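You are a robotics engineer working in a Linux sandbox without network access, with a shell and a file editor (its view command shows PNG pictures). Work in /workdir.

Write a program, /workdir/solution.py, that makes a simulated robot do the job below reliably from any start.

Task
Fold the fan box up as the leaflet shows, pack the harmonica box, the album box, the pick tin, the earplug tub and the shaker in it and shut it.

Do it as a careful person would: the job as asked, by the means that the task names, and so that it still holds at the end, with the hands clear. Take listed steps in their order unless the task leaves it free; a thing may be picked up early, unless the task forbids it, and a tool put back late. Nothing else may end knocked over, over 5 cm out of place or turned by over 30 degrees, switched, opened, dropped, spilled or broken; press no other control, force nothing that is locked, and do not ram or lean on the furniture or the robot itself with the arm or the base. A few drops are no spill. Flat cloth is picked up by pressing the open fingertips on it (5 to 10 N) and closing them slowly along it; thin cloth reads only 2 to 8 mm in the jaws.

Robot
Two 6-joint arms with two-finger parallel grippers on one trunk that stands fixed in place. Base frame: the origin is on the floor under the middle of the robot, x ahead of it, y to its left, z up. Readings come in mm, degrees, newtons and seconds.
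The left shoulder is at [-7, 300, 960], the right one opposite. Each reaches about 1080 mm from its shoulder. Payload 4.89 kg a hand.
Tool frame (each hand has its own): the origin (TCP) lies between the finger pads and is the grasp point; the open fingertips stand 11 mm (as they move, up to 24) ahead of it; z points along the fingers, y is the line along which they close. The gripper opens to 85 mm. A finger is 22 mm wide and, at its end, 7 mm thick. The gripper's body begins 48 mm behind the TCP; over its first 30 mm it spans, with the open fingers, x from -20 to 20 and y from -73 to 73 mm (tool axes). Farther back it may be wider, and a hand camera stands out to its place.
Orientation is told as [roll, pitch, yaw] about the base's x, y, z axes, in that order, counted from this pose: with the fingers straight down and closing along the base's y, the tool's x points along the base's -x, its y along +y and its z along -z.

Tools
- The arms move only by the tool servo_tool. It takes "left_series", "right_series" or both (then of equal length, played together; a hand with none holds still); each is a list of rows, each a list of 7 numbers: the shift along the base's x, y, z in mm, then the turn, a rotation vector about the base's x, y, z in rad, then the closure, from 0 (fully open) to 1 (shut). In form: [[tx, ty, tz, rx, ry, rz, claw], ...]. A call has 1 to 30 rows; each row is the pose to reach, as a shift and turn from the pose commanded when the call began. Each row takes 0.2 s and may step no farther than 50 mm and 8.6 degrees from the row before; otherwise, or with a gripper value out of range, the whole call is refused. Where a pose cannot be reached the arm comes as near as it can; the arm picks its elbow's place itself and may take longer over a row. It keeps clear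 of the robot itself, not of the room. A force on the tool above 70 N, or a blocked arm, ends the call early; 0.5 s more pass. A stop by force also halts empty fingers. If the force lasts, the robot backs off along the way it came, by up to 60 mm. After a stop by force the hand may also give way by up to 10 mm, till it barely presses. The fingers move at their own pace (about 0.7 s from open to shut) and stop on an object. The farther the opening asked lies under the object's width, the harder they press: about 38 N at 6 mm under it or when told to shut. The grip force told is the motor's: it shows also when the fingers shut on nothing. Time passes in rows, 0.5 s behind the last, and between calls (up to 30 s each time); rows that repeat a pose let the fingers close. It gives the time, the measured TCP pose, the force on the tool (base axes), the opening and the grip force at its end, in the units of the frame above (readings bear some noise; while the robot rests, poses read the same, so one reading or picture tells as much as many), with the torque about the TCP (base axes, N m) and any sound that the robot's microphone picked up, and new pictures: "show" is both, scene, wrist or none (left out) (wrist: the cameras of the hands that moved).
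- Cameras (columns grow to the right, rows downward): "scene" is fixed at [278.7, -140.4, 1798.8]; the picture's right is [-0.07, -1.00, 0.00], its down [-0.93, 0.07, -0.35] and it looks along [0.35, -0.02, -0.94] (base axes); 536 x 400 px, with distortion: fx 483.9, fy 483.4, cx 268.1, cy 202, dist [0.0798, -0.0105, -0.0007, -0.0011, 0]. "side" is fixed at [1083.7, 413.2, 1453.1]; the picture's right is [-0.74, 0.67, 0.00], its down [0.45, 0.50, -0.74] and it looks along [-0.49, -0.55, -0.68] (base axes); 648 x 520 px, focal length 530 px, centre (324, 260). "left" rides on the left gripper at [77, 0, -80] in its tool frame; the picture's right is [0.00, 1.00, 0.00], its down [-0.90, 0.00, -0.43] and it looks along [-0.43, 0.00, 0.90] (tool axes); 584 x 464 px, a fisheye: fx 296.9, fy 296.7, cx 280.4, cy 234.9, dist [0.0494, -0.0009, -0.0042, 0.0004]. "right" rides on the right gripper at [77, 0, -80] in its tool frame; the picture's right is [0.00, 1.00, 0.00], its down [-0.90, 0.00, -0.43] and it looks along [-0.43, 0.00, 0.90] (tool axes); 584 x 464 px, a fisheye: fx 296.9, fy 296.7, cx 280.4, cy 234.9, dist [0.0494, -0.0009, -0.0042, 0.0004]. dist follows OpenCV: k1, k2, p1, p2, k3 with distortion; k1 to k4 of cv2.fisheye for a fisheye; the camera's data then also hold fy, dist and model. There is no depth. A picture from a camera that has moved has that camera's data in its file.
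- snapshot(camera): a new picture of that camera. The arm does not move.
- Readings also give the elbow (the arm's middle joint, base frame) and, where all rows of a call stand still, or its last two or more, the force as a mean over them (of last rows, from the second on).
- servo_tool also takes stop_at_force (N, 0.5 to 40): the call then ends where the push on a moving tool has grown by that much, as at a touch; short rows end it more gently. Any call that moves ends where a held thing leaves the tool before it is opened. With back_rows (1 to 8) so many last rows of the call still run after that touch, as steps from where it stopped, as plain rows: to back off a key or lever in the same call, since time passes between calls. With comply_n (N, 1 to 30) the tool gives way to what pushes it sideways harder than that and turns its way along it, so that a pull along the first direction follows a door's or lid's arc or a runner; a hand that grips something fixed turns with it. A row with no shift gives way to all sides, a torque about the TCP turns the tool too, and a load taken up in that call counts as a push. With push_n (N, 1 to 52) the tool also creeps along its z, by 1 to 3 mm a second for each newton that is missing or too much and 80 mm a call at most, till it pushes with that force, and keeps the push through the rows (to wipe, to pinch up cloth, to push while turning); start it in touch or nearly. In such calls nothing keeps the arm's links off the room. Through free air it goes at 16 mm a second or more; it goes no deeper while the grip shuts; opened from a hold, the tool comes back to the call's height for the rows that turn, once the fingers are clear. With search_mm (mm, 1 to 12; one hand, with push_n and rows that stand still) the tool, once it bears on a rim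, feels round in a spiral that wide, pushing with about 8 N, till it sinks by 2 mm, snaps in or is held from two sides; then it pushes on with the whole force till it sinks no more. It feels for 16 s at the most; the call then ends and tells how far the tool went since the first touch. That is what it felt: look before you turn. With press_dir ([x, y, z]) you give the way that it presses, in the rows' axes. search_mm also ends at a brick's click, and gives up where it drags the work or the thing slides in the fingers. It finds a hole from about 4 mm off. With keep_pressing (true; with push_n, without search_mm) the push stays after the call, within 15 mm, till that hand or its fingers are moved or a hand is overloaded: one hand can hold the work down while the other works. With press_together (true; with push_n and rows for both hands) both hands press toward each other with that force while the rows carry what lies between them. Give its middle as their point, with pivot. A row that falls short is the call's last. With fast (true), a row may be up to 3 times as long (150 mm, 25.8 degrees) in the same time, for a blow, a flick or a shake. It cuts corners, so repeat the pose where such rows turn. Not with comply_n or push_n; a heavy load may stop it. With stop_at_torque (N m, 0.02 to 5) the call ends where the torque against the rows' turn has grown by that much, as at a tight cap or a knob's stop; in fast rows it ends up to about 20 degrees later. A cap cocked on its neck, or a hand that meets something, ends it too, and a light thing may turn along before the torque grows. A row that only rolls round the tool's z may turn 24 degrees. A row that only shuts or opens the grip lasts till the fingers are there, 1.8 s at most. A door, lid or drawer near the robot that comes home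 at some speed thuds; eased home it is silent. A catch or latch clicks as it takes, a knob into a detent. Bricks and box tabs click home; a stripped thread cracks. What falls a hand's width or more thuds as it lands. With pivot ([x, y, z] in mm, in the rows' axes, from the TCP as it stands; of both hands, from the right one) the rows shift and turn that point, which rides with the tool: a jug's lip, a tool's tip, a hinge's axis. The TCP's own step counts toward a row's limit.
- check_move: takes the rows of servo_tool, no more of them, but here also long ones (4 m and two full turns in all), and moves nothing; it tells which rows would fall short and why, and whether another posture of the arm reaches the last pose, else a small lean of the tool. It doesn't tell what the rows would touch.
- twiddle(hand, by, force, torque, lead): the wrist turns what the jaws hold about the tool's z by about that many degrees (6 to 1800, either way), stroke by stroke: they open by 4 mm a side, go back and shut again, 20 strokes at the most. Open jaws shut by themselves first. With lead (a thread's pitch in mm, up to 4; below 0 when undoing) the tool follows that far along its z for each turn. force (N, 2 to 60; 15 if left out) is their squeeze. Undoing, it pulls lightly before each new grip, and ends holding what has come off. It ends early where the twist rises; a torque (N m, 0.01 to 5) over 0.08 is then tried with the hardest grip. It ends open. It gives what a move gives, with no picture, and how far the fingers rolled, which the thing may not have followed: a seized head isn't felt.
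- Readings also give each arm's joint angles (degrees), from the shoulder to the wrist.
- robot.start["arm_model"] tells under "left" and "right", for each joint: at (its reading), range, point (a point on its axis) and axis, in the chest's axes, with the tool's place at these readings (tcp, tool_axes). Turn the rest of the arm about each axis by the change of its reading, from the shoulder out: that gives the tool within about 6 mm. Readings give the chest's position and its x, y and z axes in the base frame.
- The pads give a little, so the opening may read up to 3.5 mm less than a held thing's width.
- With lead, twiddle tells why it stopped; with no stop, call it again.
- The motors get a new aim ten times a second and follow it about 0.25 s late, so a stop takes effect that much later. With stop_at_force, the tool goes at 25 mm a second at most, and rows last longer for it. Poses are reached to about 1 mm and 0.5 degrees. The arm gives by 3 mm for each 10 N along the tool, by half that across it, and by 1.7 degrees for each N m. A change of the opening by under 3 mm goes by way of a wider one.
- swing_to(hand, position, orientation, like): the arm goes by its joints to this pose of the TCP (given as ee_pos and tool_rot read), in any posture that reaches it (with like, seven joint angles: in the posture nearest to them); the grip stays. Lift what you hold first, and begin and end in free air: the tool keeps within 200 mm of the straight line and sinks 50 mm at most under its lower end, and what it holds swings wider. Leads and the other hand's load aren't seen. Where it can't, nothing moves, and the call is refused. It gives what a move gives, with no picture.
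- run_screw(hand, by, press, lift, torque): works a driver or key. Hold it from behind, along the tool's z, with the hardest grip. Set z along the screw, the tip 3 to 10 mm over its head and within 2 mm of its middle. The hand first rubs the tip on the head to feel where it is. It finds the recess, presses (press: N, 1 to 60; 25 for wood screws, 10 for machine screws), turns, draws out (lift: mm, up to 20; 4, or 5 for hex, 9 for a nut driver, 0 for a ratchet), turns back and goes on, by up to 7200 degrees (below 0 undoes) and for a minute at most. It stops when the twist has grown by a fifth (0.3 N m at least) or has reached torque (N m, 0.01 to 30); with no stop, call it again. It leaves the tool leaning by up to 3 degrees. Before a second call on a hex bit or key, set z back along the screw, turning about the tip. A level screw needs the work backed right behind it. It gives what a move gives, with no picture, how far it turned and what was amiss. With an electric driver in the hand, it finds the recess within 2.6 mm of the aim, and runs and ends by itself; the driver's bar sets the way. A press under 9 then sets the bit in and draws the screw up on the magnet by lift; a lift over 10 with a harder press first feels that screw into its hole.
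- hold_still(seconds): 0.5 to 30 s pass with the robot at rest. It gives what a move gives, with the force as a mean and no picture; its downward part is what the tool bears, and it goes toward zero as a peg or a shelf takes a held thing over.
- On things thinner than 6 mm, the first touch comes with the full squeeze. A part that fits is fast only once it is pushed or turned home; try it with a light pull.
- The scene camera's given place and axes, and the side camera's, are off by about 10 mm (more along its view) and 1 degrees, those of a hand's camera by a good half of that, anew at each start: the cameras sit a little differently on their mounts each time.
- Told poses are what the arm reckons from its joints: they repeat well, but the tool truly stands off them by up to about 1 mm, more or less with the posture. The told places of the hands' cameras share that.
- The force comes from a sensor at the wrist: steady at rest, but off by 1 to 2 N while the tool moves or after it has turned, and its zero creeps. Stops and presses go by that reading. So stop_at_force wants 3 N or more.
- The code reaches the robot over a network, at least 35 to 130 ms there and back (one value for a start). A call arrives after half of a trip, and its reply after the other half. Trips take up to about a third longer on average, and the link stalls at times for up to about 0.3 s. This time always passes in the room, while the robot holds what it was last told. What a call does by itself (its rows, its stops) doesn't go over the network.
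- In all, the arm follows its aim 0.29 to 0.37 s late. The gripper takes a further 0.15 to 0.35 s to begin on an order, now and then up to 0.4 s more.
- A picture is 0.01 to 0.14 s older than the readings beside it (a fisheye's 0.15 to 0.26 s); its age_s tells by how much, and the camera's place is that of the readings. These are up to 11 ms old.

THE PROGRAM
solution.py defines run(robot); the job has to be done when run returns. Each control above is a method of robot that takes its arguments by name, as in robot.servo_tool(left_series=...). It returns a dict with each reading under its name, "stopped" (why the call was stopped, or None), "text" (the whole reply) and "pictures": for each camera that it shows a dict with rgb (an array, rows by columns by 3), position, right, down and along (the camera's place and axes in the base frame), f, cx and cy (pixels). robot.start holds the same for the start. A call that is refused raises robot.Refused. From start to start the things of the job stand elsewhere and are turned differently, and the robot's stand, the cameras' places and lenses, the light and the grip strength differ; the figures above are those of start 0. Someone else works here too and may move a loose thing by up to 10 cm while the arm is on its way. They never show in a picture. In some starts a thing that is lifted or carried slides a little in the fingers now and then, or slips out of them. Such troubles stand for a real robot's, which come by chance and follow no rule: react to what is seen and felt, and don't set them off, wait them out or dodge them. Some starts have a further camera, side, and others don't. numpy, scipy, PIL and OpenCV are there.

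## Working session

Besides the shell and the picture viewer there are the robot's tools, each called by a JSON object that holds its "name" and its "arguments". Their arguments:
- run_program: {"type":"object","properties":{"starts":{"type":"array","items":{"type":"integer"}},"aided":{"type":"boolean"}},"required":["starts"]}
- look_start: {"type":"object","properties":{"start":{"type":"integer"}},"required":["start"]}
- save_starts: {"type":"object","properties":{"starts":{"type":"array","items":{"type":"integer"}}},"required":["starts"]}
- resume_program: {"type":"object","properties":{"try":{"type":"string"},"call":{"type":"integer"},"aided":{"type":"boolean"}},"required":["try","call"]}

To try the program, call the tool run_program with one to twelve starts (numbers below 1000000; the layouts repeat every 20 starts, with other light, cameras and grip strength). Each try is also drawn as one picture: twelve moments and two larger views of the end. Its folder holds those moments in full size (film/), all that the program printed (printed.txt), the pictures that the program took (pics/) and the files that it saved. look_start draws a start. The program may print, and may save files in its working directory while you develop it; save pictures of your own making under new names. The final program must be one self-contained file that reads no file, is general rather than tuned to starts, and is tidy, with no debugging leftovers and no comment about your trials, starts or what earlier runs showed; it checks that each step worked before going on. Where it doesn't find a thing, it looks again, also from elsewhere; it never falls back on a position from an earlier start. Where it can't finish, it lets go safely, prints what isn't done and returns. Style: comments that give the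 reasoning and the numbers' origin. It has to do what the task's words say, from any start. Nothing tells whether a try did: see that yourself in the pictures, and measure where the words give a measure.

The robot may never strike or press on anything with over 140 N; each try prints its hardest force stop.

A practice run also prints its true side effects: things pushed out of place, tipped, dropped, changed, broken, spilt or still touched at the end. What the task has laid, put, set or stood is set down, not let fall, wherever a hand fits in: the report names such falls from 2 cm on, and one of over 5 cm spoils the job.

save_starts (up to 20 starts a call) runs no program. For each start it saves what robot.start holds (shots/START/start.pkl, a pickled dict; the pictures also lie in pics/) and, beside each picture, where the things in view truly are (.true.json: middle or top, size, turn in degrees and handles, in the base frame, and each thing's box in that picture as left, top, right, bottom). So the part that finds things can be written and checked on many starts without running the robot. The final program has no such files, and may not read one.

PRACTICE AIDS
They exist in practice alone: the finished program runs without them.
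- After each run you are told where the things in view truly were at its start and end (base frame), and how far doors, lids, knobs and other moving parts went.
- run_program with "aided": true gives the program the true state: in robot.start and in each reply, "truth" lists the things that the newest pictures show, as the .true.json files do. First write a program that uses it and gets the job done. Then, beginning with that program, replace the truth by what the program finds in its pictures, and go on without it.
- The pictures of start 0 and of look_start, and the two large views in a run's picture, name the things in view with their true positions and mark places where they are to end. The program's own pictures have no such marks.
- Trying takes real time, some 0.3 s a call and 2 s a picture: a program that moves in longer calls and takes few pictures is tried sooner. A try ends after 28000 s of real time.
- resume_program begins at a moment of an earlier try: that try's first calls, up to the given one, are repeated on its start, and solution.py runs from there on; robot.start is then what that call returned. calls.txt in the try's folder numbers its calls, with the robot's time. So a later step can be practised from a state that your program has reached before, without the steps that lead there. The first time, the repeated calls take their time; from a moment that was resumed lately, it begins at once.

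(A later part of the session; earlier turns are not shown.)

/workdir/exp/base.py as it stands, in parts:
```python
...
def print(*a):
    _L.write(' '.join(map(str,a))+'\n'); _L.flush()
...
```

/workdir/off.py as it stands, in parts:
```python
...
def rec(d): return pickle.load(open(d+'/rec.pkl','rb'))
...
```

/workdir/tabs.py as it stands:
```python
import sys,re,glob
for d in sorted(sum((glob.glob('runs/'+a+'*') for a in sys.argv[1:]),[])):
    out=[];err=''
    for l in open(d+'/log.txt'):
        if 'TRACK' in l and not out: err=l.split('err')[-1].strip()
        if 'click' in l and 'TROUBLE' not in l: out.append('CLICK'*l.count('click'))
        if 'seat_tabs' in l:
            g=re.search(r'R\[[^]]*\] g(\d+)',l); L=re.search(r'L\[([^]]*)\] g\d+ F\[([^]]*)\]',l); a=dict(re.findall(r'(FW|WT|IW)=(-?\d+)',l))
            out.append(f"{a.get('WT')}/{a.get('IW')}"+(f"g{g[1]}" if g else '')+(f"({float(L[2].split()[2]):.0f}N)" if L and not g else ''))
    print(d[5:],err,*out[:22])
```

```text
truly, at the start (base frame, mm): fan box middle [634.0, 1.0, 741.0], turned 1.0 degrees; harmonica box middle [597.0, -315.0, 751.0], turned -119.0 degrees; fan box inside top [634.0, 3.0, 743.0], turned 1.0 degrees; album box middle [694.0, -497.0, 749.0], turned -117.0 degrees; pick tin middle [502.0, -379.0, 749.0], turned 108.0 degrees; earplug tub middle [581.0, -446.0, 750.0], turned 134.0 degrees; shaker middle [755.0, -304.0, 751.0], turned 110.0 degrees; fan box front wall middle [636.0, -119.0, 741.0], turned to -0.0 degrees (shut 90.0, open 0.0); fan box wall top middle [636.0, -147.0, 741.0], turned to -0.0 degrees (shut 90.0, open 0.0); fan box left front ear middle [520.0, -122.0, 741.0], turned to -0.0 degrees (shut 90.0, open 0.0); fan box left side middle [518.0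, 0.0, 741.0], turned to 0.0 degrees (shut 90.0, open 0.0); fan box inner wall middle [636.0, -174.0, 741.0], turned to 0.0 degrees (shut 90.0, open 0.0); fan box right front ear middle [751.0, -119.0, 741.0], turned to -0.0 degrees (shut 90.0, open 0.0); fan box right side middle [750.0, 3.0, 741.0], turned to 0.0 degrees (shut 90.0, open 0.0); fan box back wall middle [633.0, 122.0, 741.0], turned to -0.0 degrees (shut 90.0, open 0.0); fan box left back ear middle [517.0, 120.0, 741.0], turned to 0.0 degrees (shut 90.0, open 0.0)
truly, at the end (base frame, mm): fan box middle [578.0, -33.0, 741.0], turned 0.0 degrees; harmonica box middle [564.0, 35.0, 754.0], turned 177.0 degrees; fan box inside top [578.0, -32.0, 743.0], turned 0.0 degrees; album box middle [542.0, -67.0, 752.0], turned 180.0 degrees; pick tin middle [624.0, -69.0, 752.0], turned 180.0 degrees; earplug tub middle [631.0, -12.0, 753.0], turned 134.0 degrees; shaker middle [549.0, -14.0, 754.0], turned 179.0 degrees; fan box wall top middle [578.0, -127.0, 790.0], turned to 84.8 degrees (shut 90.0, open 0.0); fan box front wall middle [578.0, -130.0, 766.0], turned to 89.4 degrees (shut 90.0, open 0.0); fan box inner wall middle [578.0, -123.0, 767.0], turned to 94.3 degrees (shut 90.0, open 0.0); fan box lid flap middle [578.0, -119.0, 764.0], turned to 88.0 degrees (shut 90.0, open 0.0); fan box left front ear middle [515.0, -126.0, 766.0], turned to 89.6 degrees (shut 90.0, open 0.0); fan box right front ear middle [640.0, -127.0, 766.0], turned to 89.6 degrees (shut 90.0, open 0.0); fan box lid middle [578.0, -28.0, 787.0], turned to 92.2 degrees (shut 90.0, open 0.0); fan box left back ear middle [514.0, 60.0, 766.0], turned to 89.5 degrees (shut 90.0, open 0.0); fan box back wall middle [579.0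, 63.0, 766.0], turned to 89.5 degrees (shut 90.0, open 0.0)
truly, parts that move: fan box front wall turns from 90 (shut) to 0 (open) degrees: -0 at the start, -0.1 to 90.7 on the way, 89.4 at the end; fan box wall top turns from 90 (shut) to 0 (open) degrees: -0 at the start, -0 to 90.6 on the way, 84.8 at the end; fan box left front ear turns from 90 (shut) to 0 (open) degrees: -0 at the start, -68.8 to 162.2 on the way, 89.6 at the end; fan box left side turns from 90 (shut) to 0 (open) degrees: 0 at the start, 0 to 157.8 on the way, 89.2 at the end; fan box inner wall turns from 90 (shut) to 0 (open) degrees: 0 at the start, 0 to 124.1 on the way, 94.3 at the end; fan box right front ear turns from 90 (shut) to 0 (open) degrees: -0 at the start, -64.2 to 163.3 on the way, 89.6 at the end; fan box right side turns from 90 (shut) to 0 (open) degrees: 0 at the start, 0 to 156.4 on the way, 89.2 at the end; fan box back wall turns from 90 (shut) to 0 (open) degrees: -0 at the start, -0.2 to 90.6 on the way, 89.5 at the end
The fan box is folded, packed and shut.

start 47: the program ran to its end; ended at 667 s after 297 calls; force stops 0; side effects: none; picture: runs/039_start47/film.png
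truly, at the start (base frame, mm): fan box middle [634.0, -21.0, 741.0], turned 16.0 degrees; harmonica box middle [571.0, -282.0, 751.0], turned 23.0 degrees; fan box inside top [633.0, -19.0, 743.0], turned 16.0 degrees; album box middle [687.0, -465.0, 749.0], turned -104.0 degrees; pick tin middle [560.0, -379.0, 749.0], turned -113.0 degrees; earplug tub middle [682.0, -368.0, 750.0], turned -139.0 degrees; shaker middle [730.0, -258.0, 751.0], turned -90.0 degrees; fan box back wall middle [601.0, 95.0, 741.0], turned to -0.0 degrees (shut 90.0, open 0.0); fan box left back ear middle [490.0, 63.0, 741.0], turned to 0.0 degrees (shut 90.0, open 0.0); fan box left side middle [522.0, -53.0, 741.0], turned to 0.0 degrees (shut 90.0, open 0.0); fan box lid middle [569.0, 206.0, 741.0], turned to 0.0 degrees (shut 90.0, open 0.0); fan box left lid wing middle [466.0, 181.0, 741.0], turned to 0.0 degrees (shut 90.0, open 0.0); fan box right back ear middle [712.0, 126.0, 741.0], turned to 0.0 degrees (shut 90.0, open 0.0); fan box right side middle [745.0, 11.0, 741.0], turned to 0.0 degrees (shut 90.0, open 0.0); fan box front wall middle [667.0, -137.0, 741.0], turned to -0.0 degrees (shut 90.0, open 0.0); fan box left front ear middle [556.0, -170.0, 741.0], turned to -0.0 degrees (shut 90.0, open 0.0)
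truly, at the end (base frame, mm): fan box middle [578.0, -32.0, 741.0], turned 0.0 degrees; harmonica box middle [563.0, 34.0, 754.0], turned -1.0 degrees; fan box inside top [578.0, -31.0, 743.0], turned 0.0 degrees; album box middle [539.0, -68.0, 752.0], turned -1.0 degrees; pick tin middle [620.0, -69.0, 752.0], turned -1.0 degrees; earplug tub middle [631.0, -12.0, 753.0], turned -139.0 degrees; shaker middle [547.0, -15.0, 754.0], turned -1.0 degrees; fan box wall top middle [577.0, -126.0, 790.0], turned to 84.8 degrees (shut 90.0, open 0.0); fan box front wall middle [577.0, -129.0, 766.0], turned to 89.4 degrees (shut 90.0, open 0.0); fan box inner wall middle [577.0, -122.0, 767.0], turned to 94.4 degrees (shut 90.0, open 0.0); fan box lid flap middle [577.0, -118.0, 763.0], turned to 86.8 degrees (shut 90.0, open 0.0); fan box left front ear middle [514.0, -125.0, 766.0], turned to 89.6 degrees (shut 90.0, open 0.0); fan box right front ear middle [639.0, -126.0, 766.0], turned to 89.6 degrees (shut 90.0, open 0.0); fan box lid middle [578.0, -26.0, 786.0], turned to 93.2 degrees (shut 90.0, open 0.0); fan box left back ear middle [514.0, 62.0, 766.0], turned to 89.5 degrees (shut 90.0, open 0.0); fan box back wall middle [578.0, 65.0, 766.0], turned to 88.9 degrees (shut 90.0, open 0.0)
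truly, parts that move: fan box back wall turns from 90 (shut) to 0 (open) degrees: -0 at the start, -0.2 to 90.6 on the way, 88.9 at the end; fan box left back ear turns from 90 (shut) to 0 (open) degrees: 0 at the start, -72.3 to 162.9 on the way, 89.5 at the end; fan box left side turns from 90 (shut) to 0 (open) degrees: 0 at the start, 0 to 158.9 on the way, 89.3 at the end; fan box lid turns from 90 (shut) to 0 (open) degrees: 0 at the start, -1 to 93.2 on the way, 93.2 at the end; fan box left lid wing turns from 90 (shut) to 0 (open) degrees: 0 at the start, 0 to 160.7 on the way, 93.7 at the end; fan box right back ear turns from 90 (shut) to 0 (open) degrees: 0 at the start, -65.6 to 163.3 on the way, 89.7 at the end; fan box right side turns from 90 (shut) to 0 (open) degrees: 0 at the start, 0 to 156.8 on the way, 89.2 at the end; fan box front wall turns from 90 (shut) to 0 (open) degrees: -0 at the start, -0.1 to 90.7 on the way, 89.4 at the end
The fan box is folded, packed and shut.

start 56: the program ran to its end; ended at 672 s after 305 calls; force stops 0; side effects: none; picture: runs/039_start56/film.png
truly, at the start (base frame, mm): fan box middle [782.0, 56.0, 741.0], turned 14.0 degrees; harmonica box middle [741.0, -410.0, 751.0], turned 158.0 degrees; fan box inside top [782.0, 58.0, 743.0], turned 14.0 degrees; album box middle [705.0, -249.0, 749.0], turned 127.0 degrees; pick tin middle [715.0, -334.0, 749.0], turned 0.0 degrees; earplug tub middle [850.0, -258.0, 750.0], turned 2.0 degrees; shaker middle [849.0, -399.0, 751.0], turned -78.0 degrees; fan box left back ear middle [641.0, 146.0, 741.0], turned to 0.0 degrees (shut 90.0, open 0.0); fan box left lid wing middle [623.0, 264.0, 741.0], turned to 0.0 degrees (shut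 90.0, open 0.0); fan box back wall middle [754.0, 173.0, 741.0], turned to -0.0 degrees (shut 90.0, open 0.0); fan box left side middle [670.0, 29.0, 741.0], turned to 0.0 degrees (shut 90.0, open 0.0); fan box lid middle [726.0, 286.0, 741.0], turned to 0.0 degrees (shut 90.0, open 0.0); fan box right back ear middle [866.0, 200.0, 741.0], turned to 0.0 degrees (shut 90.0, open 0.0); fan box lid flap middle [700.0, 394.0, 741.0], turned to 0.0 degrees (shut 90.0, open 0.0); fan box right lid wing middle [828.0, 314.0, 741.0], turned to 0.0 degrees (shut 90.0, open 0.0); fan box left front ear middle [699.0, -90.0, 741.0], turned to -0.0 degrees (shut 90.0, open 0.0)
truly, at the end (base frame, mm): fan box middle [714.0, -31.0, 741.0], turned -1.0 degrees; harmonica box middle [695.0, 35.0, 758.0], turned 179.0 degrees; fan box inside top [714.0, -29.0, 743.0], turned -1.0 degrees; album box middle [677.0, -64.0, 752.0], turned 179.0 degrees; pick tin middle [758.0, -67.0, 752.0], turned 0.0 degrees; earplug tub middle [767.0, -6.0, 753.0], turned 2.0 degrees; shaker middle [686.0, -10.0, 754.0], turned 0.0 degrees; fan box wall top middle [713.0, -124.0, 790.0], turned to 84.6 degrees (shut 90.0, open 0.0); fan box front wall middle [713.0, -128.0, 766.0], turned to 89.4 degrees (shut 90.0, open 0.0); fan box inner wall middle [713.0, -120.0, 767.0], turned to 94.5 degrees (shut 90.0, open 0.0); fan box lid flap middle [713.0, -116.0, 764.0], turned to 86.5 degrees (shut 90.0, open 0.0); fan box left front ear middle [651.0, -123.0, 766.0], turned to 89.6 degrees (shut 90.0, open 0.0); fan box right front ear middle [776.0, -125.0, 766.0], turned to 89.6 degrees (shut 90.0, open 0.0); fan box lid middle [715.0, -24.0, 787.0], turned to 93.4 degrees (shut 90.0, open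 0.0); fan box left back ear middle [651.0, 63.0, 766.0], turned to 89.5 degrees (shut 90.0, open 0.0); fan box back wall middle [716.0, 67.0, 766.0], turned to 88.3 degrees (shut 90.0, open 0.0)
truly, parts that move: fan box left back ear turns from 90 (shut) to 0 (open) degrees: 0 at the start, -68.5 to 162.9 on the way, 89.5 at the end; fan box left lid wing turns from 90 (shut) to 0 (open) degrees: 0 at the start, -0.6 to 159.8 on the way, 93.2 at the end; fan box back wall turns from 90 (shut) to 0 (open) degrees: -0 at the start, -0.2 to 90.5 on the way, 88.3 at the end; fan box left side turns from 90 (shut) to 0 (open) degrees: 0 at the start, 0 to 157.7 on the way, 89.2 at the end; fan box lid turns from 90 (shut) to 0 (open) degrees: 0 at the start, -0.8 to 93.4 on the way, 93.4 at the end; fan box right back ear turns from 90 (shut) to 0 (open) degrees: 0 at the start, -49.7 to 163.9 on the way, 90.1 at the end; fan box lid flap turns from 90 (shut) to 0 (open) degrees: 0 at the start, 0 to 114.8 on the way, 86.5 at the end; fan box right lid wing turns from 90 (shut) to 0 (open) degrees: 0 at the start, 0 to 155.6 on the way, 91 at the end
The fan box is folded, packed and shut.

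start 58: the program ran to its end; ended at 691 s after 302 calls; force stops 0; side effects: none; picture: runs/039_start58/film.png
truly, at the start (base frame, mm): fan box middle [556.0, -6.0, 741.0], turned -3.0 degrees; harmonica box middle [551.0, -232.0, 751.0], turned -179.0 degrees; fan box inside top [556.0, -5.0, 743.0], turned -3.0 degrees; album box middle [510.0, -461.0, 749.0], turned 166.0 degrees; pick tin middle [662.0, -372.0, 749.0], turned -176.0 degrees; earplug tub middle [694.0, -292.0, 750.0], turned 152.0 degrees; shaker middle [599.0, -298.0, 751.0], turned -148.0 degrees; fan box front wall middle [550.0, -127.0, 741.0], turned to -0.0 degrees (shut 90.0, open 0.0); fan box wall top middle [549.0, -154.0, 741.0], turned to -0.0 degrees (shut 90.0, open 0.0); fan box right side middle [672.0, -12.0, 741.0], turned to 0.0 degrees (shut 90.0, open 0.0); fan box left side middle [441.0, 0.0, 741.0], turned to 0.0 degrees (shut 90.0, open 0.0); fan box inner wall middle [547.0, -181.0, 741.0], turned to 0.0 degrees (shut 90.0, open 0.0); fan box right front ear middle [665.0, -135.0, 741.0], turned to -0.0 degrees (shut 90.0, open 0.0); fan box left front ear middle [435.0, -123.0, 741.0], turned to -0.0 degrees (shut 90.0, open 0.0); fan box back wall middle [563.0, 114.0, 741.0], turned to -0.0 degrees (shut 90.0, open 0.0); fan box right back ear middle [678.0, 108.0, 741.0], turned to 0.0 degrees (shut 90.0, open 0.0)
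truly, at the end (base frame, mm): fan box middle [529.0, -31.0, 741.0], turned 0.0 degrees; harmonica box middle [514.0, 36.0, 754.0], turned 178.0 degrees; fan box inside top [529.0, -29.0, 743.0], turned 0.0 degrees; album box middle [492.0, -67.0, 752.0], turned 180.0 degrees; pick tin middle [571.0, -67.0, 752.0], turned 180.0 degrees; earplug tub middle [582.0, -10.0, 753.0], turned 152.0 degrees; shaker middle [498.0, -11.0, 754.0], turned 180.0 degrees; fan box wall top middle [529.0, -124.0, 790.0], turned to 84.3 degrees (shut 90.0, open 0.0); fan box front wall middle [529.0, -128.0, 766.0], turned to 89.4 degrees (shut 90.0, open 0.0); fan box inner wall middle [529.0, -121.0, 767.0], turned to 94.8 degrees (shut 90.0, open 0.0); fan box lid flap middle [529.0, -116.0, 764.0], turned to 86.9 degrees (shut 90.0, open 0.0); fan box left front ear middle [466.0, -124.0, 766.0], turned to 89.6 degrees (shut 90.0, open 0.0); fan box right front ear middle [591.0, -125.0, 766.0], turned to 89.6 degrees (shut 90.0, open 0.0); fan box lid middle [529.0, -25.0, 787.0], turned to 93.0 degrees (shut 90.0, open 0.0); fan box left back ear middle [465.0, 63.0, 766.0], turned to 89.5 degrees (shut 90.0, open 0.0); fan box back wall middle [530.0, 66.0, 766.0], turned to 88.7 degrees (shut 90.0, open 0.0)
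truly, parts that move: fan box front wall turns from 90 (shut) to 0 (open) degrees: -0 at the start, -0.1 to 90.7 on the way, 89.4 at the end; fan box wall top turns from 90 (shut) to 0 (open) degrees: -0 at the start, -0 to 90.9 on the way, 84.3 at the end; fan box right side turns from 90 (shut) to 0 (open) degrees: 0 at the start, 0 to 155.2 on the way, 89.2 at the end; fan box left side turns from 90 (shut) to 0 (open) degrees: 0 at the start, 0 to 158.3 on the way, 89.2 at the end; fan box inner wall turns from 90 (shut) to 0 (open) degrees: 0 at the start, 0 to 127.7 on the way, 94.8 at the end; fan box right front ear turns from 90 (shut) to 0 (open) degrees: -0 at the start, -60.2 to 163.7 on the way, 89.6 at the end; fan box left front ear turns from 90 (shut) to 0 (open) degrees: -0 at the start, -70.5 to 163.1 on the way, 89.6 at the end; fan box back wall turns from 90 (shut) to 0 (open) degrees: -0 at the start, -0.2 to 90.6 on the way, 88.7 at the end
The fan box is folded, packed and shut.

start 59: the program ran to its end; ended at 674 s after 303 calls; force stops 0; side effects: none; picture: runs/039_start59/film.png
truly, at the start (base frame, mm): fan box middle [566.0, 29.0, 741.0], turned -2.0 degrees; harmonica box middle [457.0, -267.0, 751.0], turned 71.0 degrees; fan box inside top [566.0, 31.0, 743.0], turned -2.0 degrees; album box middle [582.0, -239.0, 749.0], turned -18.0 degrees; pick tin middle [531.0, -445.0, 749.0], turned 130.0 degrees; earplug tub middle [563.0, -327.0, 750.0], turned -104.0 degrees; shaker middle [441.0, -404.0, 751.0], turned 57.0 degrees; fan box right side middle [682.0, 24.0, 741.0], turned to 0.0 degrees (shut 90.0, open 0.0); fan box front wall middle [562.0, -92.0, 741.0], turned to -0.0 degrees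 (shut 90.0, open 0.0); fan box right front ear middle [677.0, -98.0, 741.0], turned to -0.0 degrees (shut 90.0, open 0.0); fan box back wall middle [571.0, 150.0, 741.0], turned to -0.0 degrees (shut 90.0, open 0.0); fan box wall top middle [561.0, -119.0, 741.0], turned to -0.0 degrees (shut 90.0, open 0.0); fan box right back ear middle [686.0, 144.0, 741.0], turned to 0.0 degrees (shut 90.0, open 0.0); fan box left side middle [451.0, 33.0, 741.0], turned to 0.0 degrees (shut 90.0, open 0.0); fan box inner wall middle [560.0, -146.0, 741.0], turned to 0.0 degrees (shut 90.0, open 0.0); fan box left front ear middle [446.0, -89.0, 741.0], turned to -0.0 degrees (shut 90.0, open 0.0)
truly, at the end (base frame, mm): fan box middle [476.0, -32.0, 741.0], turned -1.0 degrees; harmonica box middle [459.0, 32.0, 754.0], turned 179.0 degrees; fan box inside top [476.0, -31.0, 743.0], turned -1.0 degrees; album box middle [440.0, -69.0, 752.0], turned -1.0 degrees; pick tin middle [521.0, -70.0, 752.0], turned 180.0 degrees; earplug tub middle [529.0, -11.0, 753.0], turned -104.0 degrees; shaker middle [446.0, -15.0, 754.0], turned 0.0 degrees; fan box wall top middle [475.0, -126.0, 790.0], turned to 87.3 degrees (shut 90.0, open 0.0); fan box front wall middle [475.0, -129.0, 766.0], turned to 89.4 degrees (shut 90.0, open 0.0); fan box inner wall middle [475.0, -122.0, 766.0], turned to 91.9 degrees (shut 90.0, open 0.0); fan box lid flap middle [475.0, -118.0, 763.0], turned to 85.5 degrees (shut 90.0, open 0.0); fan box left front ear middle [413.0, -125.0, 766.0], turned to 89.6 degrees (shut 90.0, open 0.0); fan box right front ear middle [538.0, -126.0, 766.0], turned to 89.6 degrees (shut 90.0, open 0.0); fan box lid middle [476.0, -25.0, 786.0], turned to 94.3 degrees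 (shut 90.0, open 0.0); fan box left back ear middle [413.0, 62.0, 766.0], turned to 89.4 degrees (shut 90.0, open 0.0); fan box back wall middle [477.0, 65.0, 766.0], turned to 87.8 degrees (shut 90.0, open 0.0)
truly, parts that move: fan box right side turns from 90 (shut) to 0 (open) degrees: 0 at the start, 0 to 157.6 on the way, 89.6 at the end; fan box front wall turns from 90 (shut) to 0 (open) degrees: -0 at the start, -0.1 to 90.6 on the way, 89.4 at the end; fan box right front ear turns from 90 (shut) to 0 (open) degrees: -0 at the start, -68.2 to 162.7 on the way, 89.6 at the end; fan box back wall turns from 90 (shut) to 0 (open) degrees: -0 at the start, -0.2 to 90.6 on the way, 87.8 at the end; fan box wall top turns from 90 (shut) to 0 (open) degrees: -0 at the start, -0 to 93.7 on the way, 87.3 at the end; fan box right back ear turns from 90 (shut) to 0 (open) degrees: 0 at the start, -68.1 to 163.8 on the way, 89.4 at the end; fan box left side turns from 90 (shut) to 0 (open) degrees: 0 at the start, 0 to 159.6 on the way, 89.6 at the end; fan box inner wall turns from 90 (shut) to 0 (open) degrees: 0 at the start, 0 to 127.8 on the way, 91.9 at the end
The fan box is folded, packed and shut.

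start 41: the program ran to its end; ended at 663 s after 298 calls; force stops 0; side effects: none; picture: runs/039_start41/film.png
truly, at the start (base frame, mm): fan box middle [506.0, 14.0, 741.0], turned -12.0 degrees; harmonica box middle [446.0, -345.0, 751.0], turned -22.0 degrees; fan box inside top [506.0, 16.0, 743.0], turned -12.0 degrees; album box middle [430.0, -249.0, 749.0], turned -33.0 degrees; pick tin middle [523.0, -267.0, 749.0], turned -164.0 degrees; earplug tub middle [488.0, -469.0, 750.0], turned 88.0 degrees; shaker middle [608.0, -421.0, 751.0], turned 100.0 degrees; fan box right side middle [619.0, -10.0, 741.0], turned to 0.0 degrees (shut 90.0, open 0.0); fan box front wall middle [481.0, -104.0, 741.0], turned to -0.0 degrees (shut 90.0, open 0.0); fan box right front ear middle [594.0, -129.0, 741.0], turned to -0.0 degrees (shut 90.0, open 0.0); fan box back wall middle [531.0, 132.0, 741.0], turned to -0.0 degrees (shut 90.0, open 0.0); fan box right back ear middle [644.0, 108.0, 741.0], turned to 0.0 degrees (shut 90.0, open 0.0); fan box wall top middle [476.0, -131.0, 741.0], turned to -0.0 degrees (shut 90.0, open 0.0); fan box left side middle [393.0, 38.0, 741.0], turned to 0.0 degrees (shut 90.0, open 0.0); fan box inner wall middle [470.0, -157.0, 741.0], turned to 0.0 degrees (shut 90.0, open 0.0); fan box left front ear middle [368.0, -82.0, 741.0], turned to -0.0 degrees (shut 90.0, open 0.0)
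truly, at the end (base frame, mm): fan box middle [476.0, -30.0, 741.0], turned -1.0 degrees; harmonica box middle [460.0, 38.0, 754.0], turned -2.0 degrees; fan box inside top [476.0, -28.0, 743.0], turned -1.0 degrees; album box middle [439.0, -65.0, 752.0], turned -1.0 degrees; pick tin middle [519.0, -65.0, 752.0], turned 180.0 degrees; earplug tub middle [528.0, -5.0, 753.0], turned 88.0 degrees; shaker middle [444.0, -12.0, 754.0], turned 180.0 degrees; fan box wall top middle [475.0, -124.0, 790.0], turned to 86.6 degrees (shut 90.0, open 0.0); fan box front wall middle [475.0, -127.0, 766.0], turned to 89.4 degrees (shut 90.0, open 0.0); fan box inner wall middle [475.0, -120.0, 766.0], turned to 92.6 degrees (shut 90.0, open 0.0); fan box lid flap middle [475.0, -116.0, 764.0], turned to 86.8 degrees (shut 90.0, open 0.0); fan box left front ear middle [412.0, -123.0, 766.0], turned to 89.6 degrees (shut 90.0, open 0.0); fan box right front ear middle [537.0, -124.0, 766.0], turned to 89.6 degrees (shut 90.0, open 0.0); fan box lid middle [476.0, -24.0, 787.0], turned to 93.1 degrees (shut 90.0, open 0.0); fan box left back ear middle [412.0, 64.0, 766.0], turned to 89.5 degrees (shut 90.0, open 0.0); fan box back wall middle [477.0, 67.0, 766.0], turned to 88.7 degrees (shut 90.0, open 0.0)
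truly, parts that move: fan box right side turns from 90 (shut) to 0 (open) degrees: 0 at the start, 0 to 157 on the way, 89.4 at the end; fan box front wall turns from 90 (shut) to 0 (open) degrees: -0 at the start, -0.1 to 90.7 on the way, 89.4 at the end; fan box right front ear turns from 90 (shut) to 0 (open) degrees: -0 at the start, -66.3 to 163 on the way, 89.6 at the end; fan box back wall turns from 90 (shut) to 0 (open) degrees: -0 at the start, -0.2 to 90.6 on the way, 88.7 at the end; fan box right back ear turns from 90 (shut) to 0 (open) degrees: 0 at the start, -66.3 to 162.6 on the way, 89.5 at the end; fan box wall top turns from 90 (shut) to 0 (open) degrees: -0 at the start, -0 to 92.7 on the way, 86.6 at the end; fan box left side turns from 90 (shut) to 0 (open) degrees: 0 at the start, 0 to 158.7 on the way, 89.4 at the end; fan box inner wall turns from 90 (shut) to 0 (open) degrees: 0 at the start, 0 to 125.5 on the way, 92.6 at the end
The fan box is folded, packed and shut.

start 42: the program ran to its end; ended at 742 s after 332 calls; force stops 0; side effects: none; picture: runs/039_start42/film.png
truly, at the start (base frame, mm): fan box middle [559.0, -59.0, 741.0], turned -8.0 degrees; harmonica box middle [467.0, -313.0, 751.0], turned 81.0 degrees; fan box inside top [559.0, -58.0, 743.0], turned -8.0 degrees; album box middle [645.0, -320.0, 749.0], turned -24.0 degrees; pick tin middle [624.0, -415.0, 749.0], turned 73.0 degrees; earplug tub middle [544.0, -328.0, 750.0], turned 24.0 degrees; shaker middle [639.0, -542.0, 751.0], turned 71.0 degrees; fan box back wall middle [576.0, 60.0, 741.0], turned to -0.0 degrees (shut 90.0, open 0.0); fan box left back ear middle [462.0, 76.0, 741.0], turned to 0.0 degrees (shut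 90.0, open 0.0); fan box left side middle [444.0, -43.0, 741.0], turned to 0.0 degrees (shut 90.0, open 0.0); fan box right back ear middle [690.0, 43.0, 741.0], turned to 0.0 degrees (shut 90.0, open 0.0); fan box right side middle [673.0, -76.0, 741.0], turned to 0.0 degrees (shut 90.0, open 0.0); fan box lid middle [593.0, 174.0, 741.0], turned to 0.0 degrees (shut 90.0, open 0.0); fan box left lid wing middle [488.0, 193.0, 741.0], turned to 0.0 degrees (shut 90.0, open 0.0); fan box front wall middle [541.0, -179.0, 741.0], turned to -0.0 degrees (shut 90.0, open 0.0); fan box right lid wing middle [698.0, 162.0, 741.0], turned to 0.0 degrees (shut 90.0, open 0.0)
truly, at the end (base frame, mm): fan box middle [529.0, -31.0, 741.0], turned 0.0 degrees; harmonica box middle [513.0, 36.0, 754.0], turned 179.0 degrees; fan box inside top [529.0, -29.0, 743.0], turned 0.0 degrees; album box middle [493.0, -63.0, 752.0], turned -1.0 degrees; pick tin middle [572.0, -68.0, 752.0], turned 180.0 degrees; earplug tub middle [583.0, -9.0, 753.0], turned 23.0 degrees; shaker middle [505.0, -13.0, 754.0], turned 180.0 degrees; fan box wall top middle [528.0, -124.0, 790.0], turned to 84.7 degrees (shut 90.0, open 0.0); fan box front wall middle [528.0, -128.0, 766.0], turned to 89.4 degrees (shut 90.0, open 0.0); fan box inner wall middle [528.0, -121.0, 767.0], turned to 94.4 degrees (shut 90.0, open 0.0); fan box lid flap middle [528.0, -117.0, 764.0], turned to 87.2 degrees (shut 90.0, open 0.0); fan box right front ear middle [591.0, -125.0, 766.0], turned to 89.6 degrees (shut 90.0, open 0.0); fan box left front ear middle [466.0, -124.0, 766.0], turned to 89.6 degrees (shut 90.0, open 0.0); fan box lid middle [529.0, -25.0, 787.0], turned to 92.8 degrees (shut 90.0,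 open 0.0); fan box left back ear middle [465.0, 63.0, 766.0], turned to 89.5 degrees (shut 90.0, open 0.0); fan box back wall middle [530.0, 66.0, 766.0], turned to 88.9 degrees (shut 90.0, open 0.0)
truly, parts that move: fan box back wall turns from 90 (shut) to 0 (open) degrees: -0 at the start, -0.2 to 90.6 on the way, 88.9 at the end; fan box left back ear turns from 90 (shut) to 0 (open) degrees: 0 at the start, -70.5 to 162.5 on the way, 89.5 at the end; fan box left side turns from 90 (shut) to 0 (open) degrees: 0 at the start, 0 to 158.3 on the way, 89.2 at the end; fan box right back ear turns from 90 (shut) to 0 (open) degrees: 0 at the start, -59.5 to 163 on the way, 89.6 at the end; fan box right side turns from 90 (shut) to 0 (open) degrees: 0 at the start, 0 to 154.9 on the way, 89.2 at the end; fan box lid turns from 90 (shut) to 0 (open) degrees: 0 at the start, -0.8 to 92.8 on the way, 92.8 at the end; fan box left lid wing turns from 90 (shut) to 0 (open) degrees: 0 at the start, 0 to 160 on the way, 93.3 at the end; fan box front wall turns from 90 (shut) to 0 (open) degrees: -0 at the start, -0.1 to 90.7 on the way, 89.4 at the end
The fan box is folded, packed and shut.

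start 43: the program ran to its end; ended at 653 s after 297 calls; force stops 0; side effects: none; picture: runs/039_start43/film.png
truly, at the start (base frame, mm): fan box middle [577.0, 20.0, 741.0], turned 1.0 degrees; harmonica box middle [567.0, -400.0, 751.0], turned 107.0 degrees; fan box inside top [577.0, 21.0, 743.0], turned 1.0 degrees; album box middle [662.0, -234.0, 749.0], turned 90.0 degrees; pick tin middle [511.0, -273.0, 749.0], turned -18.0 degrees; earplug tub middle [584.0, -268.0, 750.0], turned -86.0 degrees; shaker middle [647.0, -404.0, 751.0], turned -58.0 degrees; fan box right side middle [692.0, 22.0, 741.0], turned to 0.0 degrees (shut 90.0, open 0.0); fan box right back ear middle [689.0, 142.0, 741.0], turned to 0.0 degrees (shut 90.0, open 0.0); fan box back wall middle [574.0, 140.0, 741.0], turned to -0.0 degrees (shut 90.0, open 0.0); fan box right front ear middle [695.0, -100.0, 741.0], turned to -0.0 degrees (shut 90.0, open 0.0); fan box front wall middle [579.0, -101.0, 741.0], turned to -0.0 degrees (shut 90.0, open 0.0); fan box left side middle [461.0, 17.0, 741.0], turned to 0.0 degrees (shut 90.0, open 0.0); fan box wall top middle [580.0, -129.0, 741.0], turned to -0.0 degrees (shut 90.0, open 0.0); fan box left back ear middle [459.0, 137.0, 741.0], turned to 0.0 degrees (shut 90.0, open 0.0); fan box right lid wing middle [677.0, 261.0, 741.0], turned to 0.0 degrees (shut 90.0, open 0.0)
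truly, at the end (base frame, mm): fan box middle [529.0, -33.0, 741.0], turned 0.0 degrees; harmonica box middle [514.0, 33.0, 754.0], turned 179.0 degrees; fan box inside top [529.0, -31.0, 743.0], turned 0.0 degrees; album box middle [493.0, -69.0, 752.0], turned -180.0 degrees; pick tin middle [574.0, -70.0, 752.0], turned 0.0 degrees; earplug tub middle [582.0, -12.0, 753.0], turned -86.0 degrees; shaker middle [500.0, -14.0, 754.0], turned 0.0 degrees; fan box wall top middle [529.0, -126.0, 790.0], turned to 85.0 degrees (shut 90.0, open 0.0); fan box front wall middle [529.0, -130.0, 766.0], turned to 89.4 degrees (shut 90.0, open 0.0); fan box inner wall middle [529.0, -123.0, 766.0], turned to 94.1 degrees (shut 90.0, open 0.0); fan box lid flap middle [529.0, -119.0, 763.0], turned to 87.0 degrees (shut 90.0, open 0.0); fan box left front ear middle [466.0, -126.0, 766.0], turned to 89.6 degrees (shut 90.0, open 0.0); fan box right front ear middle [591.0, -127.0, 766.0], turned to 89.6 degrees (shut 90.0, open 0.0); fan box lid middle [529.0, -27.0, 786.0], turned to 93.1 degrees (shut 90.0, open 0.0); fan box left back ear middle [465.0, 61.0, 766.0], turned to 89.5 degrees (shut 90.0, open 0.0); fan box back wall middle [530.0, 64.0, 766.0], turned to 89.0 degrees (shut 90.0, open 0.0)
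truly, parts that move: fan box right side turns from 90 (shut) to 0 (open) degrees: 0 at the start, 0 to 156.6 on the way, 89.2 at the end; fan box right back ear turns from 90 (shut) to 0 (open) degrees: 0 at the start, -64.7 to 163.4 on the way, 89.6 at the end; fan box back wall turns from 90 (shut) to 0 (open) degrees: -0 at the start, -0.2 to 90.6 on the way, 89 at the end; fan box right front ear turns from 90 (shut) to 0 (open) degrees: -0 at the start, -64.8 to 163.8 on the way, 89.6 at the end; fan box front wall turns from 90 (shut) to 0 (open) degrees: -0 at the start, -0.1 to 90.8 on the way, 89.4 at the end; fan box left side turns from 90 (shut) to 0 (open) degrees: 0 at the start, 0 to 158.8 on the way, 89.3 at the end; fan box wall top turns from 90 (shut) to 0 (open) degrees: -0 at the start, -0.7 to 91.1 on the way, 85 at the end; fan box left back ear turns from 90 (shut) to 0 (open) degrees: 0 at the start, -72.1 to 163.8 on the way, 89.5 at the end
The fan box is folded, packed and shut.

start 57: the program ran to its end; ended at 653 s after 297 calls; force stops 0; side effects: none; picture: runs/039_start57/film.png
truly, at the start (base frame, mm): fan box middle [800.0, 46.0, 741.0], turned -29.0 degrees; harmonica box middle [707.0, -243.0, 751.0], turned -154.0 degrees; fan box inside top [801.0, 48.0, 743.0], turned -29.0 degrees; album box middle [820.0, -428.0, 749.0], turned 155.0 degrees; pick tin middle [725.0, -435.0, 749.0], turned 15.0 degrees; earplug tub middle [868.0, -197.0, 750.0], turned -21.0 degrees; shaker middle [759.0, -341.0, 751.0], turned -179.0 degrees; fan box left front ear middle [640.0, -5.0, 741.0], turned to -0.0 degrees (shut 90.0, open 0.0); fan box left side middle [699.0, 103.0, 741.0], turned to 0.0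 degrees (shut 90.0, open 0.0); fan box front wall middle [741.0, -59.0, 741.0], turned to -0.0 degrees (shut 90.0, open 0.0); fan box wall top middle [728.0, -83.0, 741.0], turned to -0.0 degrees (shut 90.0, open 0.0); fan box inner wall middle [715.0, -107.0, 741.0], turned to 0.0 degrees (shut 90.0, open 0.0); fan box left back ear middle [758.0, 208.0, 741.0], turned to 0.0 degrees (shut 90.0, open 0.0)
truly, at the end (base frame, mm): fan box middle [716.0, -16.0, 741.0], turned -1.0 degrees; harmonica box middle [699.0, 51.0, 754.0], turned 179.0 degrees; fan box inside top [716.0, -15.0, 743.0], turned -1.0 degrees; album box middle [680.0, -49.0, 752.0], turned 180.0 degrees; pick tin middle [759.0, -52.0, 752.0], turned 0.0 degrees; earplug tub middle [768.0, 8.0, 753.0], turned -21.0 degrees; shaker middle [686.0, 3.0, 754.0], turned 179.0 degrees; fan box wall top middle [715.0, -110.0, 790.0], turned to 83.9 degrees (shut 90.0, open 0.0); fan box front wall middle [715.0, -113.0, 766.0], turned to 89.4 degrees (shut 90.0, open 0.0); fan box inner wall middle [715.0, -106.0, 767.0], turned to 95.2 degrees (shut 90.0, open 0.0); fan box lid flap middle [715.0, -102.0, 765.0], turned to 87.3 degrees (shut 90.0, open 0.0); fan box left front ear middle [652.0, -109.0, 766.0], turned to 89.6 degrees (shut 90.0, open 0.0); fan box right front ear middle [777.0, -110.0, 766.0], turned to 89.6 degrees (shut 90.0, open 0.0); fan box lid middle [716.0, -10.0, 787.0], turned to 92.8 degrees (shut 90.0, open 0.0); fan box left back ear middle [652.0, 78.0, 766.0], turned to 89.5 degrees (shut 90.0, open 0.0); fan box back wall middle [717.0, 81.0, 766.0], turned to 88.9 degrees (shut 90.0, open 0.0)
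truly, parts that move: fan box left front ear turns from 90 (shut) to 0 (open) degrees: -0 at the start, -70.4 to 163.2 on the way, 89.6 at the end; fan box left side turns from 90 (shut) to 0 (open) degrees: 0 at the start, 0 to 158.3 on the way, 89.1 at the end; fan box front wall turns from 90 (shut) to 0 (open) degrees: -0 at the start, -0.1 to 91.1 on the way, 89.4 at the end; fan box wall top turns from 90 (shut) to 0 (open) degrees: -0 at the start, -0 to 90 on the way, 83.9 at the end; fan box inner wall turns from 90 (shut) to 0 (open) degrees: 0 at the start, 0 to 124.7 on the way, 95.2 at the end; fan box left back ear turns from 90 (shut) to 0 (open) degrees: 0 at the start, -70.4 to 162.6 on the way, 89.5 at the end; fan box back wall turns from 90 (shut) to 0 (open) degrees: -0 at the start, -0.2 to 90.6 on the way, 88.9 at the end; fan box lid turns from 90 (shut) to 0 (open) degrees: 0 at the start, -2 to 92.8 on the way, 92.8 at the end
The fan box is folded, packed and shut.
```

```bash
cd /workdir; cp main.py exp/main_039.py; grep -E "TROUBLE|False|SHORT|Traceback|Error|WRONG|forearm|reach" runs/039*/log.txt | cut -d'|' -f1 | cut -c6-170; grep -H "left the tool" runs/039*/log.txt | cut -c10-70; python3 pk.py 039_start42 039_start56 039_start58 039_start59| cut -c1-200
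```

```text
039_start42/log.txt:276 t=602 pick_up:1265 R[-31.6  -3.9  13.7] g78 F[-0.4  0.2  0.9] SHORT11 
039_start42/log.txt:277 t=605 carry_in:1301 R[-25.4  20.  102.3] g78 F[-0.1 -0.1 -0.5] SHORT10 
039_start42/log.txt:279 t=607 carry_in:1304 R[-24.9  20.2 102.3] g78 F[-0.2 -0.2 -1. ] SHORT10 
039_start42/log.txt:280 t=612 set_down:1274 R[-24.4  20.3  19.3] g78 F[0.8 0.  0.8] SHORT10 
039_start42/log.txt:289 t=631 pick_up:1265 R[-25.2  26.6  13.3] g77 F[-0.  -0.3 -0.5] SHORT10 
039_start42/log.txt:290 t=634 carry_in:1301 R[-25.   20.3 102.5] g77 F[ 0.8 -0.2 -1. ] SHORT11 
039_start42/log.txt:292 t=636 carry_in:1304 R[-24.9  20.1 102.2] g77 F[ 0.2  0.2 -0.5] SHORT10 
039_start42/log.txt:293 t=641 set_down:1274 R[-24.9  20.1  19.5] g77 F[-0.4 -0.5  1.2] SHORT10 
start41/log.txt:   ! 112 ['stopped in row 1 (right hand): the
start46/log.txt:   ! 112 ['stopped in row 2 (right hand): the
start48/log.txt:   ! 111 ['stopped in row 4 (right hand): the
start48/log.txt:   ! 112 ['stopped in row 3 (right hand): the
start48/log.txt:   ! 231 ['stopped in row 11 (right hand): th
start56/log.txt:   ! 216 ['stopped in row 10 (right hand): th
start58/log.txt:   ! 113 ['stopped in row 4 (right hand): the
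start59/log.txt:   ! 113 ['stopped in row 4 (right hand): the
== runs/039_start42

210 har-sha-ear-pic- p-60,-284,5g52 p4g31 T s-17,64,7g31 s6g39
223 HAR[-16,64,13,180] sha-ear-pic- p112,-512,5g48 p4g28 T s-32,18,7g28 s6g36
236 SHA[-30,16,13,180] ear-pic- p16,-298,5g62 p5g41 T s52,20,7g41 s5g49
249 EAR[54,20,12,24] pic- p117,-290,4g65 p4g44 s-37,-35,7g44 s4g52
262 SHA[-30,23,13,179] ALB[-37,-34,11,-1] pic- T p-31,23,19g36 p22g36 p24g14 p24g36
271 SHA[-30,4,13,179] pic- p-31,-3,13g84 p14g78 T s-24,20,19g78 s9g85
284 SHA[-24,26,13,179] pic- p-25,27,13g84 p13g77 T s-25,20,20g77 s9g85
297 SHA[-24,17,13,180] pic- p96,-386,4g60 p4g40 s44,-37,7g40 s5g48
310 PIC[43,-38,11,180] 
== runs/039_start56

210 har-sha-pic- p29,-380,4g52 p4g31 SLIP c10,-233,40g14
218 HAR[10,-247,14,179] ALB[-22,-176,8,134] sha-pic- p15,-251,5g40 p5g23 T s-17,64,8g23 s8g31
231 HAR[-19,66,17,179] sha-pic- p138,-366,4g48 p4g28 T s-31,18,10g28 s9g37
244 SHA[-28,19,13,-1] pic- p137,-227,5g62 p4g41 T s52,20,7g41 s6g50
257 EAR[52,21,12,2] pic- p-22,-177,4g65 p4g44 s-37,-35,8g44 s5g53
270 ALB[-37,-33,11,179] pic- p2,-304,4g60 p4g40 T s42,-36,8g40 s6g49
283 PIC[43,-36,11,0] 
== runs/039_start58

215 alb- p23,-203,4g52 p4g31 T s-17,64,8g31 s7g39
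228 HAR[-16,64,13,179] alb- p73,-268,4g48 p5g28 T s-32,18,7g28 s7g36
241 SHA[-31,20,13,180] alb- p167,-261,5g62 p4g41 s52,20,7g41 s5g49
254 EAR[52,20,12,152] alb- p-16,-432,5g66 p5g45 T s-38,-34,8g45 s6g54
267 ALB[-38,-36,11,180]  p137,-340,5g60 p4g40 T s43,-37,7g40 s5g48
280 PIC[41,-37,11,180] 
== runs/039_start59

215 sha-pic- p-17,-238,5g51 p5g31 T s-17,64,8g31 s7g39
229 HAR[-17,63,13,179] sha-pic- p-32,-375,5g48 p4g28 T s-32,18,6g28 s6g36
242 SHA[-30,17,13,0] pic- p91,-295,5g62 p4g41 s52,21,8g41 s5g50
255 EAR[52,20,12,-103] pic- p108,-207,5g65 p4g44 s-37,-34,7g44 s6g52
268 ALB[-36,-37,11,-1] pic- p59,-413,4g60 p5g40 T s44,-36,8g40 s6g48
281 PIC[45,-38,11,-180] 
```

```bash
cd /workdir && for d in runs/039*; do echo -n "$d "; grep STEP $d/log.txt | awk '{printf "%s ", $3-p; p=$3}'; echo; done; python3 tabs.py 039 | cut -c1-200 | head -40
```

```text
runs/039_start41 0 14 51 30 32 67 15 67 
runs/039_start42 0 14 51 30 31 67 15 102 
runs/039_start43 0 14 51 30 31 67 15 67 
runs/039_start46 0 14 51 30 32 67 15 67 
runs/039_start47 0 14 51 30 31 67 15 67 
runs/039_start48 0 14 51 30 33 67 15 75 
runs/039_start50 0 14 53 30 31 67 15 67 
runs/039_start53 0 14 51 30 31 59 15 67 
runs/039_start56 0 14 51 30 31 67 15 75 
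runs/039_start57 0 14 51 30 31 67 15 67 
runs/039_start58 0 14 53 30 32 69 15 67 
runs/039_start59 0 14 53 30 32 69 15 68 
039_start41 [-2.4  0.3  0.1  0.2] 46/123g13 47/123(-2N) 58/122g9 61/119(51N) CLICKCLICK 87/94g10 90/90g10 92/89g11 93/88g14 91/88(-2N) 91/88g30 91/88g30
039_start42 [-1.4  1.3  0.3  0.2] 45/124g13 47/123(-2N) 57/122g9 60/120(44N) CLICKCLICK 81/99g10 88/93g10 90/90g11 91/90g14 90/90(-2N) 90/90g30 90/90g30
039_start43 [ 0.6 -0.3  0.5  0. ] 47/123g13 49/122(-2N) 58/121g9 69/111(45N) CLICKCLICK 82/99g10 88/93g10 91/90g11 91/89g14 90/90(-3N) 90/90g30 90/90g30
039_start46 [ 0.  -0.1  1.   0.3] 43/124g14 44/123(-2N) 53/123g10 61/119(48N) CLICKCLICK 88/93g10 90/91g10 91/89g11 92/89g14 90/89(-2N) 90/89g30 90/89g30
039_start47 [-0.7 -0.1  0.6 -0. ] 45/123g14 46/123(-2N) 53/122g10 CLICKCLICK 82/98(41N) 87/94g10 89/92g10 91/90g11 91/89g13 90/89(-3N) 90/89g30 90/89g30
039_start48 [-1.7 -0.4 -0.1 -0.2] 48/123g12 49/122(2N) 58/121g9 CLICKCLICK 82/98(50N) 84/96g10 90/91g10 91/90g11 92/89g14 90/89(2N) 90/89g30 90/89g30
039_start50 [0.3 0.8 1.1 0. ] 46/124g13 47/123(3N) 56/122g9 61/119(46N) CLICKCLICK 82/98g10 87/93g10 90/90g11 91/90g13 89/90(3N) 89/90g30 89/90g30
039_start53 [ 1.  -0.9  0.2 -0.1] 45/124g13 46/123(3N) 57/122g9 60/119(52N) CLICKCLICK 82/98g10 88/92g10 91/90g11 91/89g14 90/89(3N) 90/89g30 90/89g30
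039_start56 [1.2 0.9 0.7 0. ] 49/123g12 55/122(-0N) 58/122g9 59/120(41N) 60/119g9 CLICKCLICK 86/94g10 90/91g10 90/90g14 89/90(-1N) 89/90g30 89/90g30
039_start57 [ 1.8  1.2  1.1 -0. ] 42/125g14 44/124(-2N) 53/123g10 62/118(40N) CLICKCLICK 81/100g10 86/94g10 89/91g11 90/91g14 88/91(-2N) 88/91g30 88/91g30
039_start58 [1.7 0.5 1.3 0. ] 47/123g13 48/122(1N) 58/122g9 60/119(50N) CLICKCLICK 82/98g10 88/93g10 90/90g11 91/90g14 90/90(1N) 90/90g30 90/90g30
039_start59 [-0.7 -0.3 -0.3 -0.2] 48/123g13 48/122(0N) 58/121g9 CLICKCLICK 87/94(51N) 89/92g10 91/90g10 92/88g11 94/87g14 92/87(-1N) 92/87g30 92/87g30
```

```bash
cd /workdir && python3 pk.py 039_start48 | cut -c1-200; awk '{gsub("t=","",$2); if ($2+0>0 && $1+0>0) { if ($2-p>9) print $1, $2-p, $3; p=$2}}' runs/039_start48/log.txt | tr '\n' ';'; python3 - <<'E'
import cv2
im=cv2.imread('/workdir/runs/039_start56/film.png'); print(im.shape)
E
```

```text
== runs/039_start48

212 sha-ear- p63,-272,4g51 p4g31 T s-5,64,6g31 s5g39
225 HAR[-18,65,13,180] sha-ear- p87,-377,5g48 p4g28 SLIP c26,-218,39g14
233 SHA[66,-274,10,154] ear- p66,-275,5g48 p6g28 T s-32,16,8g28 s7g36
246 SHA[-32,17,13,179] ear- p-6,-346,5g62 p4g41 s52,20,7g41 s5g50
259 EAR[51,20,12,-158]  p139,-241,4g65 p4g44 s-36,-34,8g44 s5g52
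272 SHA[-32,22,13,180] ALB[-36,-35,11,0]  p-35,-190,5g60 p4g40 s43,-37,7g40 s5g48
285 PIC[44,-37,11,0] 
31 12 fold_up:922;63 12 fold_up:922;106 10 roll_front_wall:1029;304 13 shut:1417;(1000, 1280, 3)
```

View /workdir/runs/039_start56/film.png

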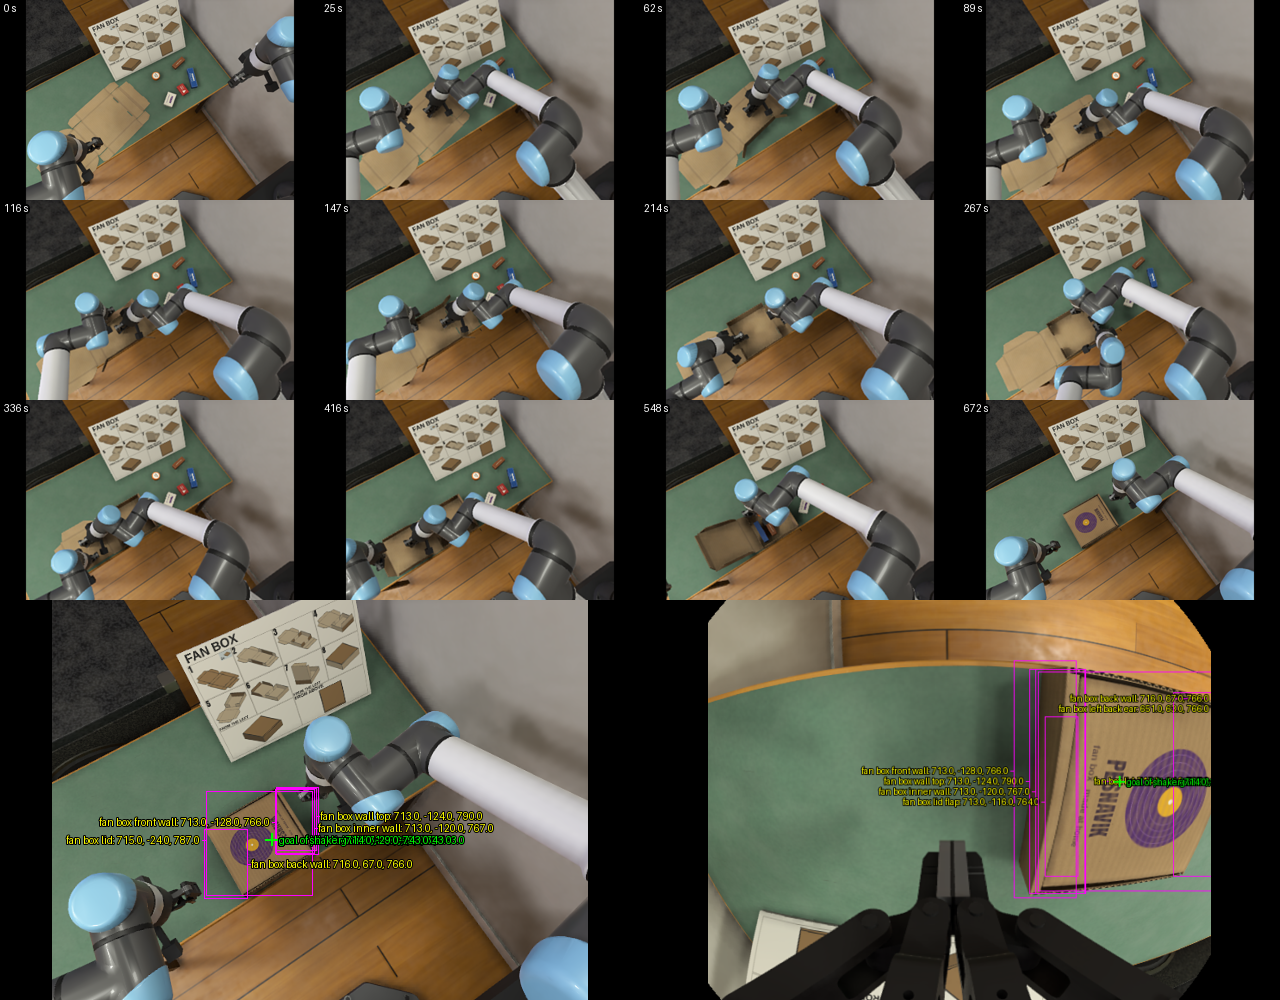

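```bash
cd /workdir && python3 - <<'E'
from off import *
for d in sorted(glob.glob('runs/039*')):
    R=rec(d); out=[]
    for r in R[-8:]:
        T={t['name']:t for t in r.get('truth') or []}
        g=lambda n:T.get('fan box '+n,{}).get('now',float('nan'))
        out.append(f"{r['time_s']-R[-1]['time_s']:.0f}:{g('back wall'):.1f}/{g('lid'):.1f}")
    print(d[-2:],*out, [l.split()[3] for l in open(d+'/log.txt') if 'ANGLE' in l and 'lid' in l])
E
```

```text
Traceback (most recent call last):
  File "<stdin>", line 7, in <module>
KeyError: 'time_s'
```

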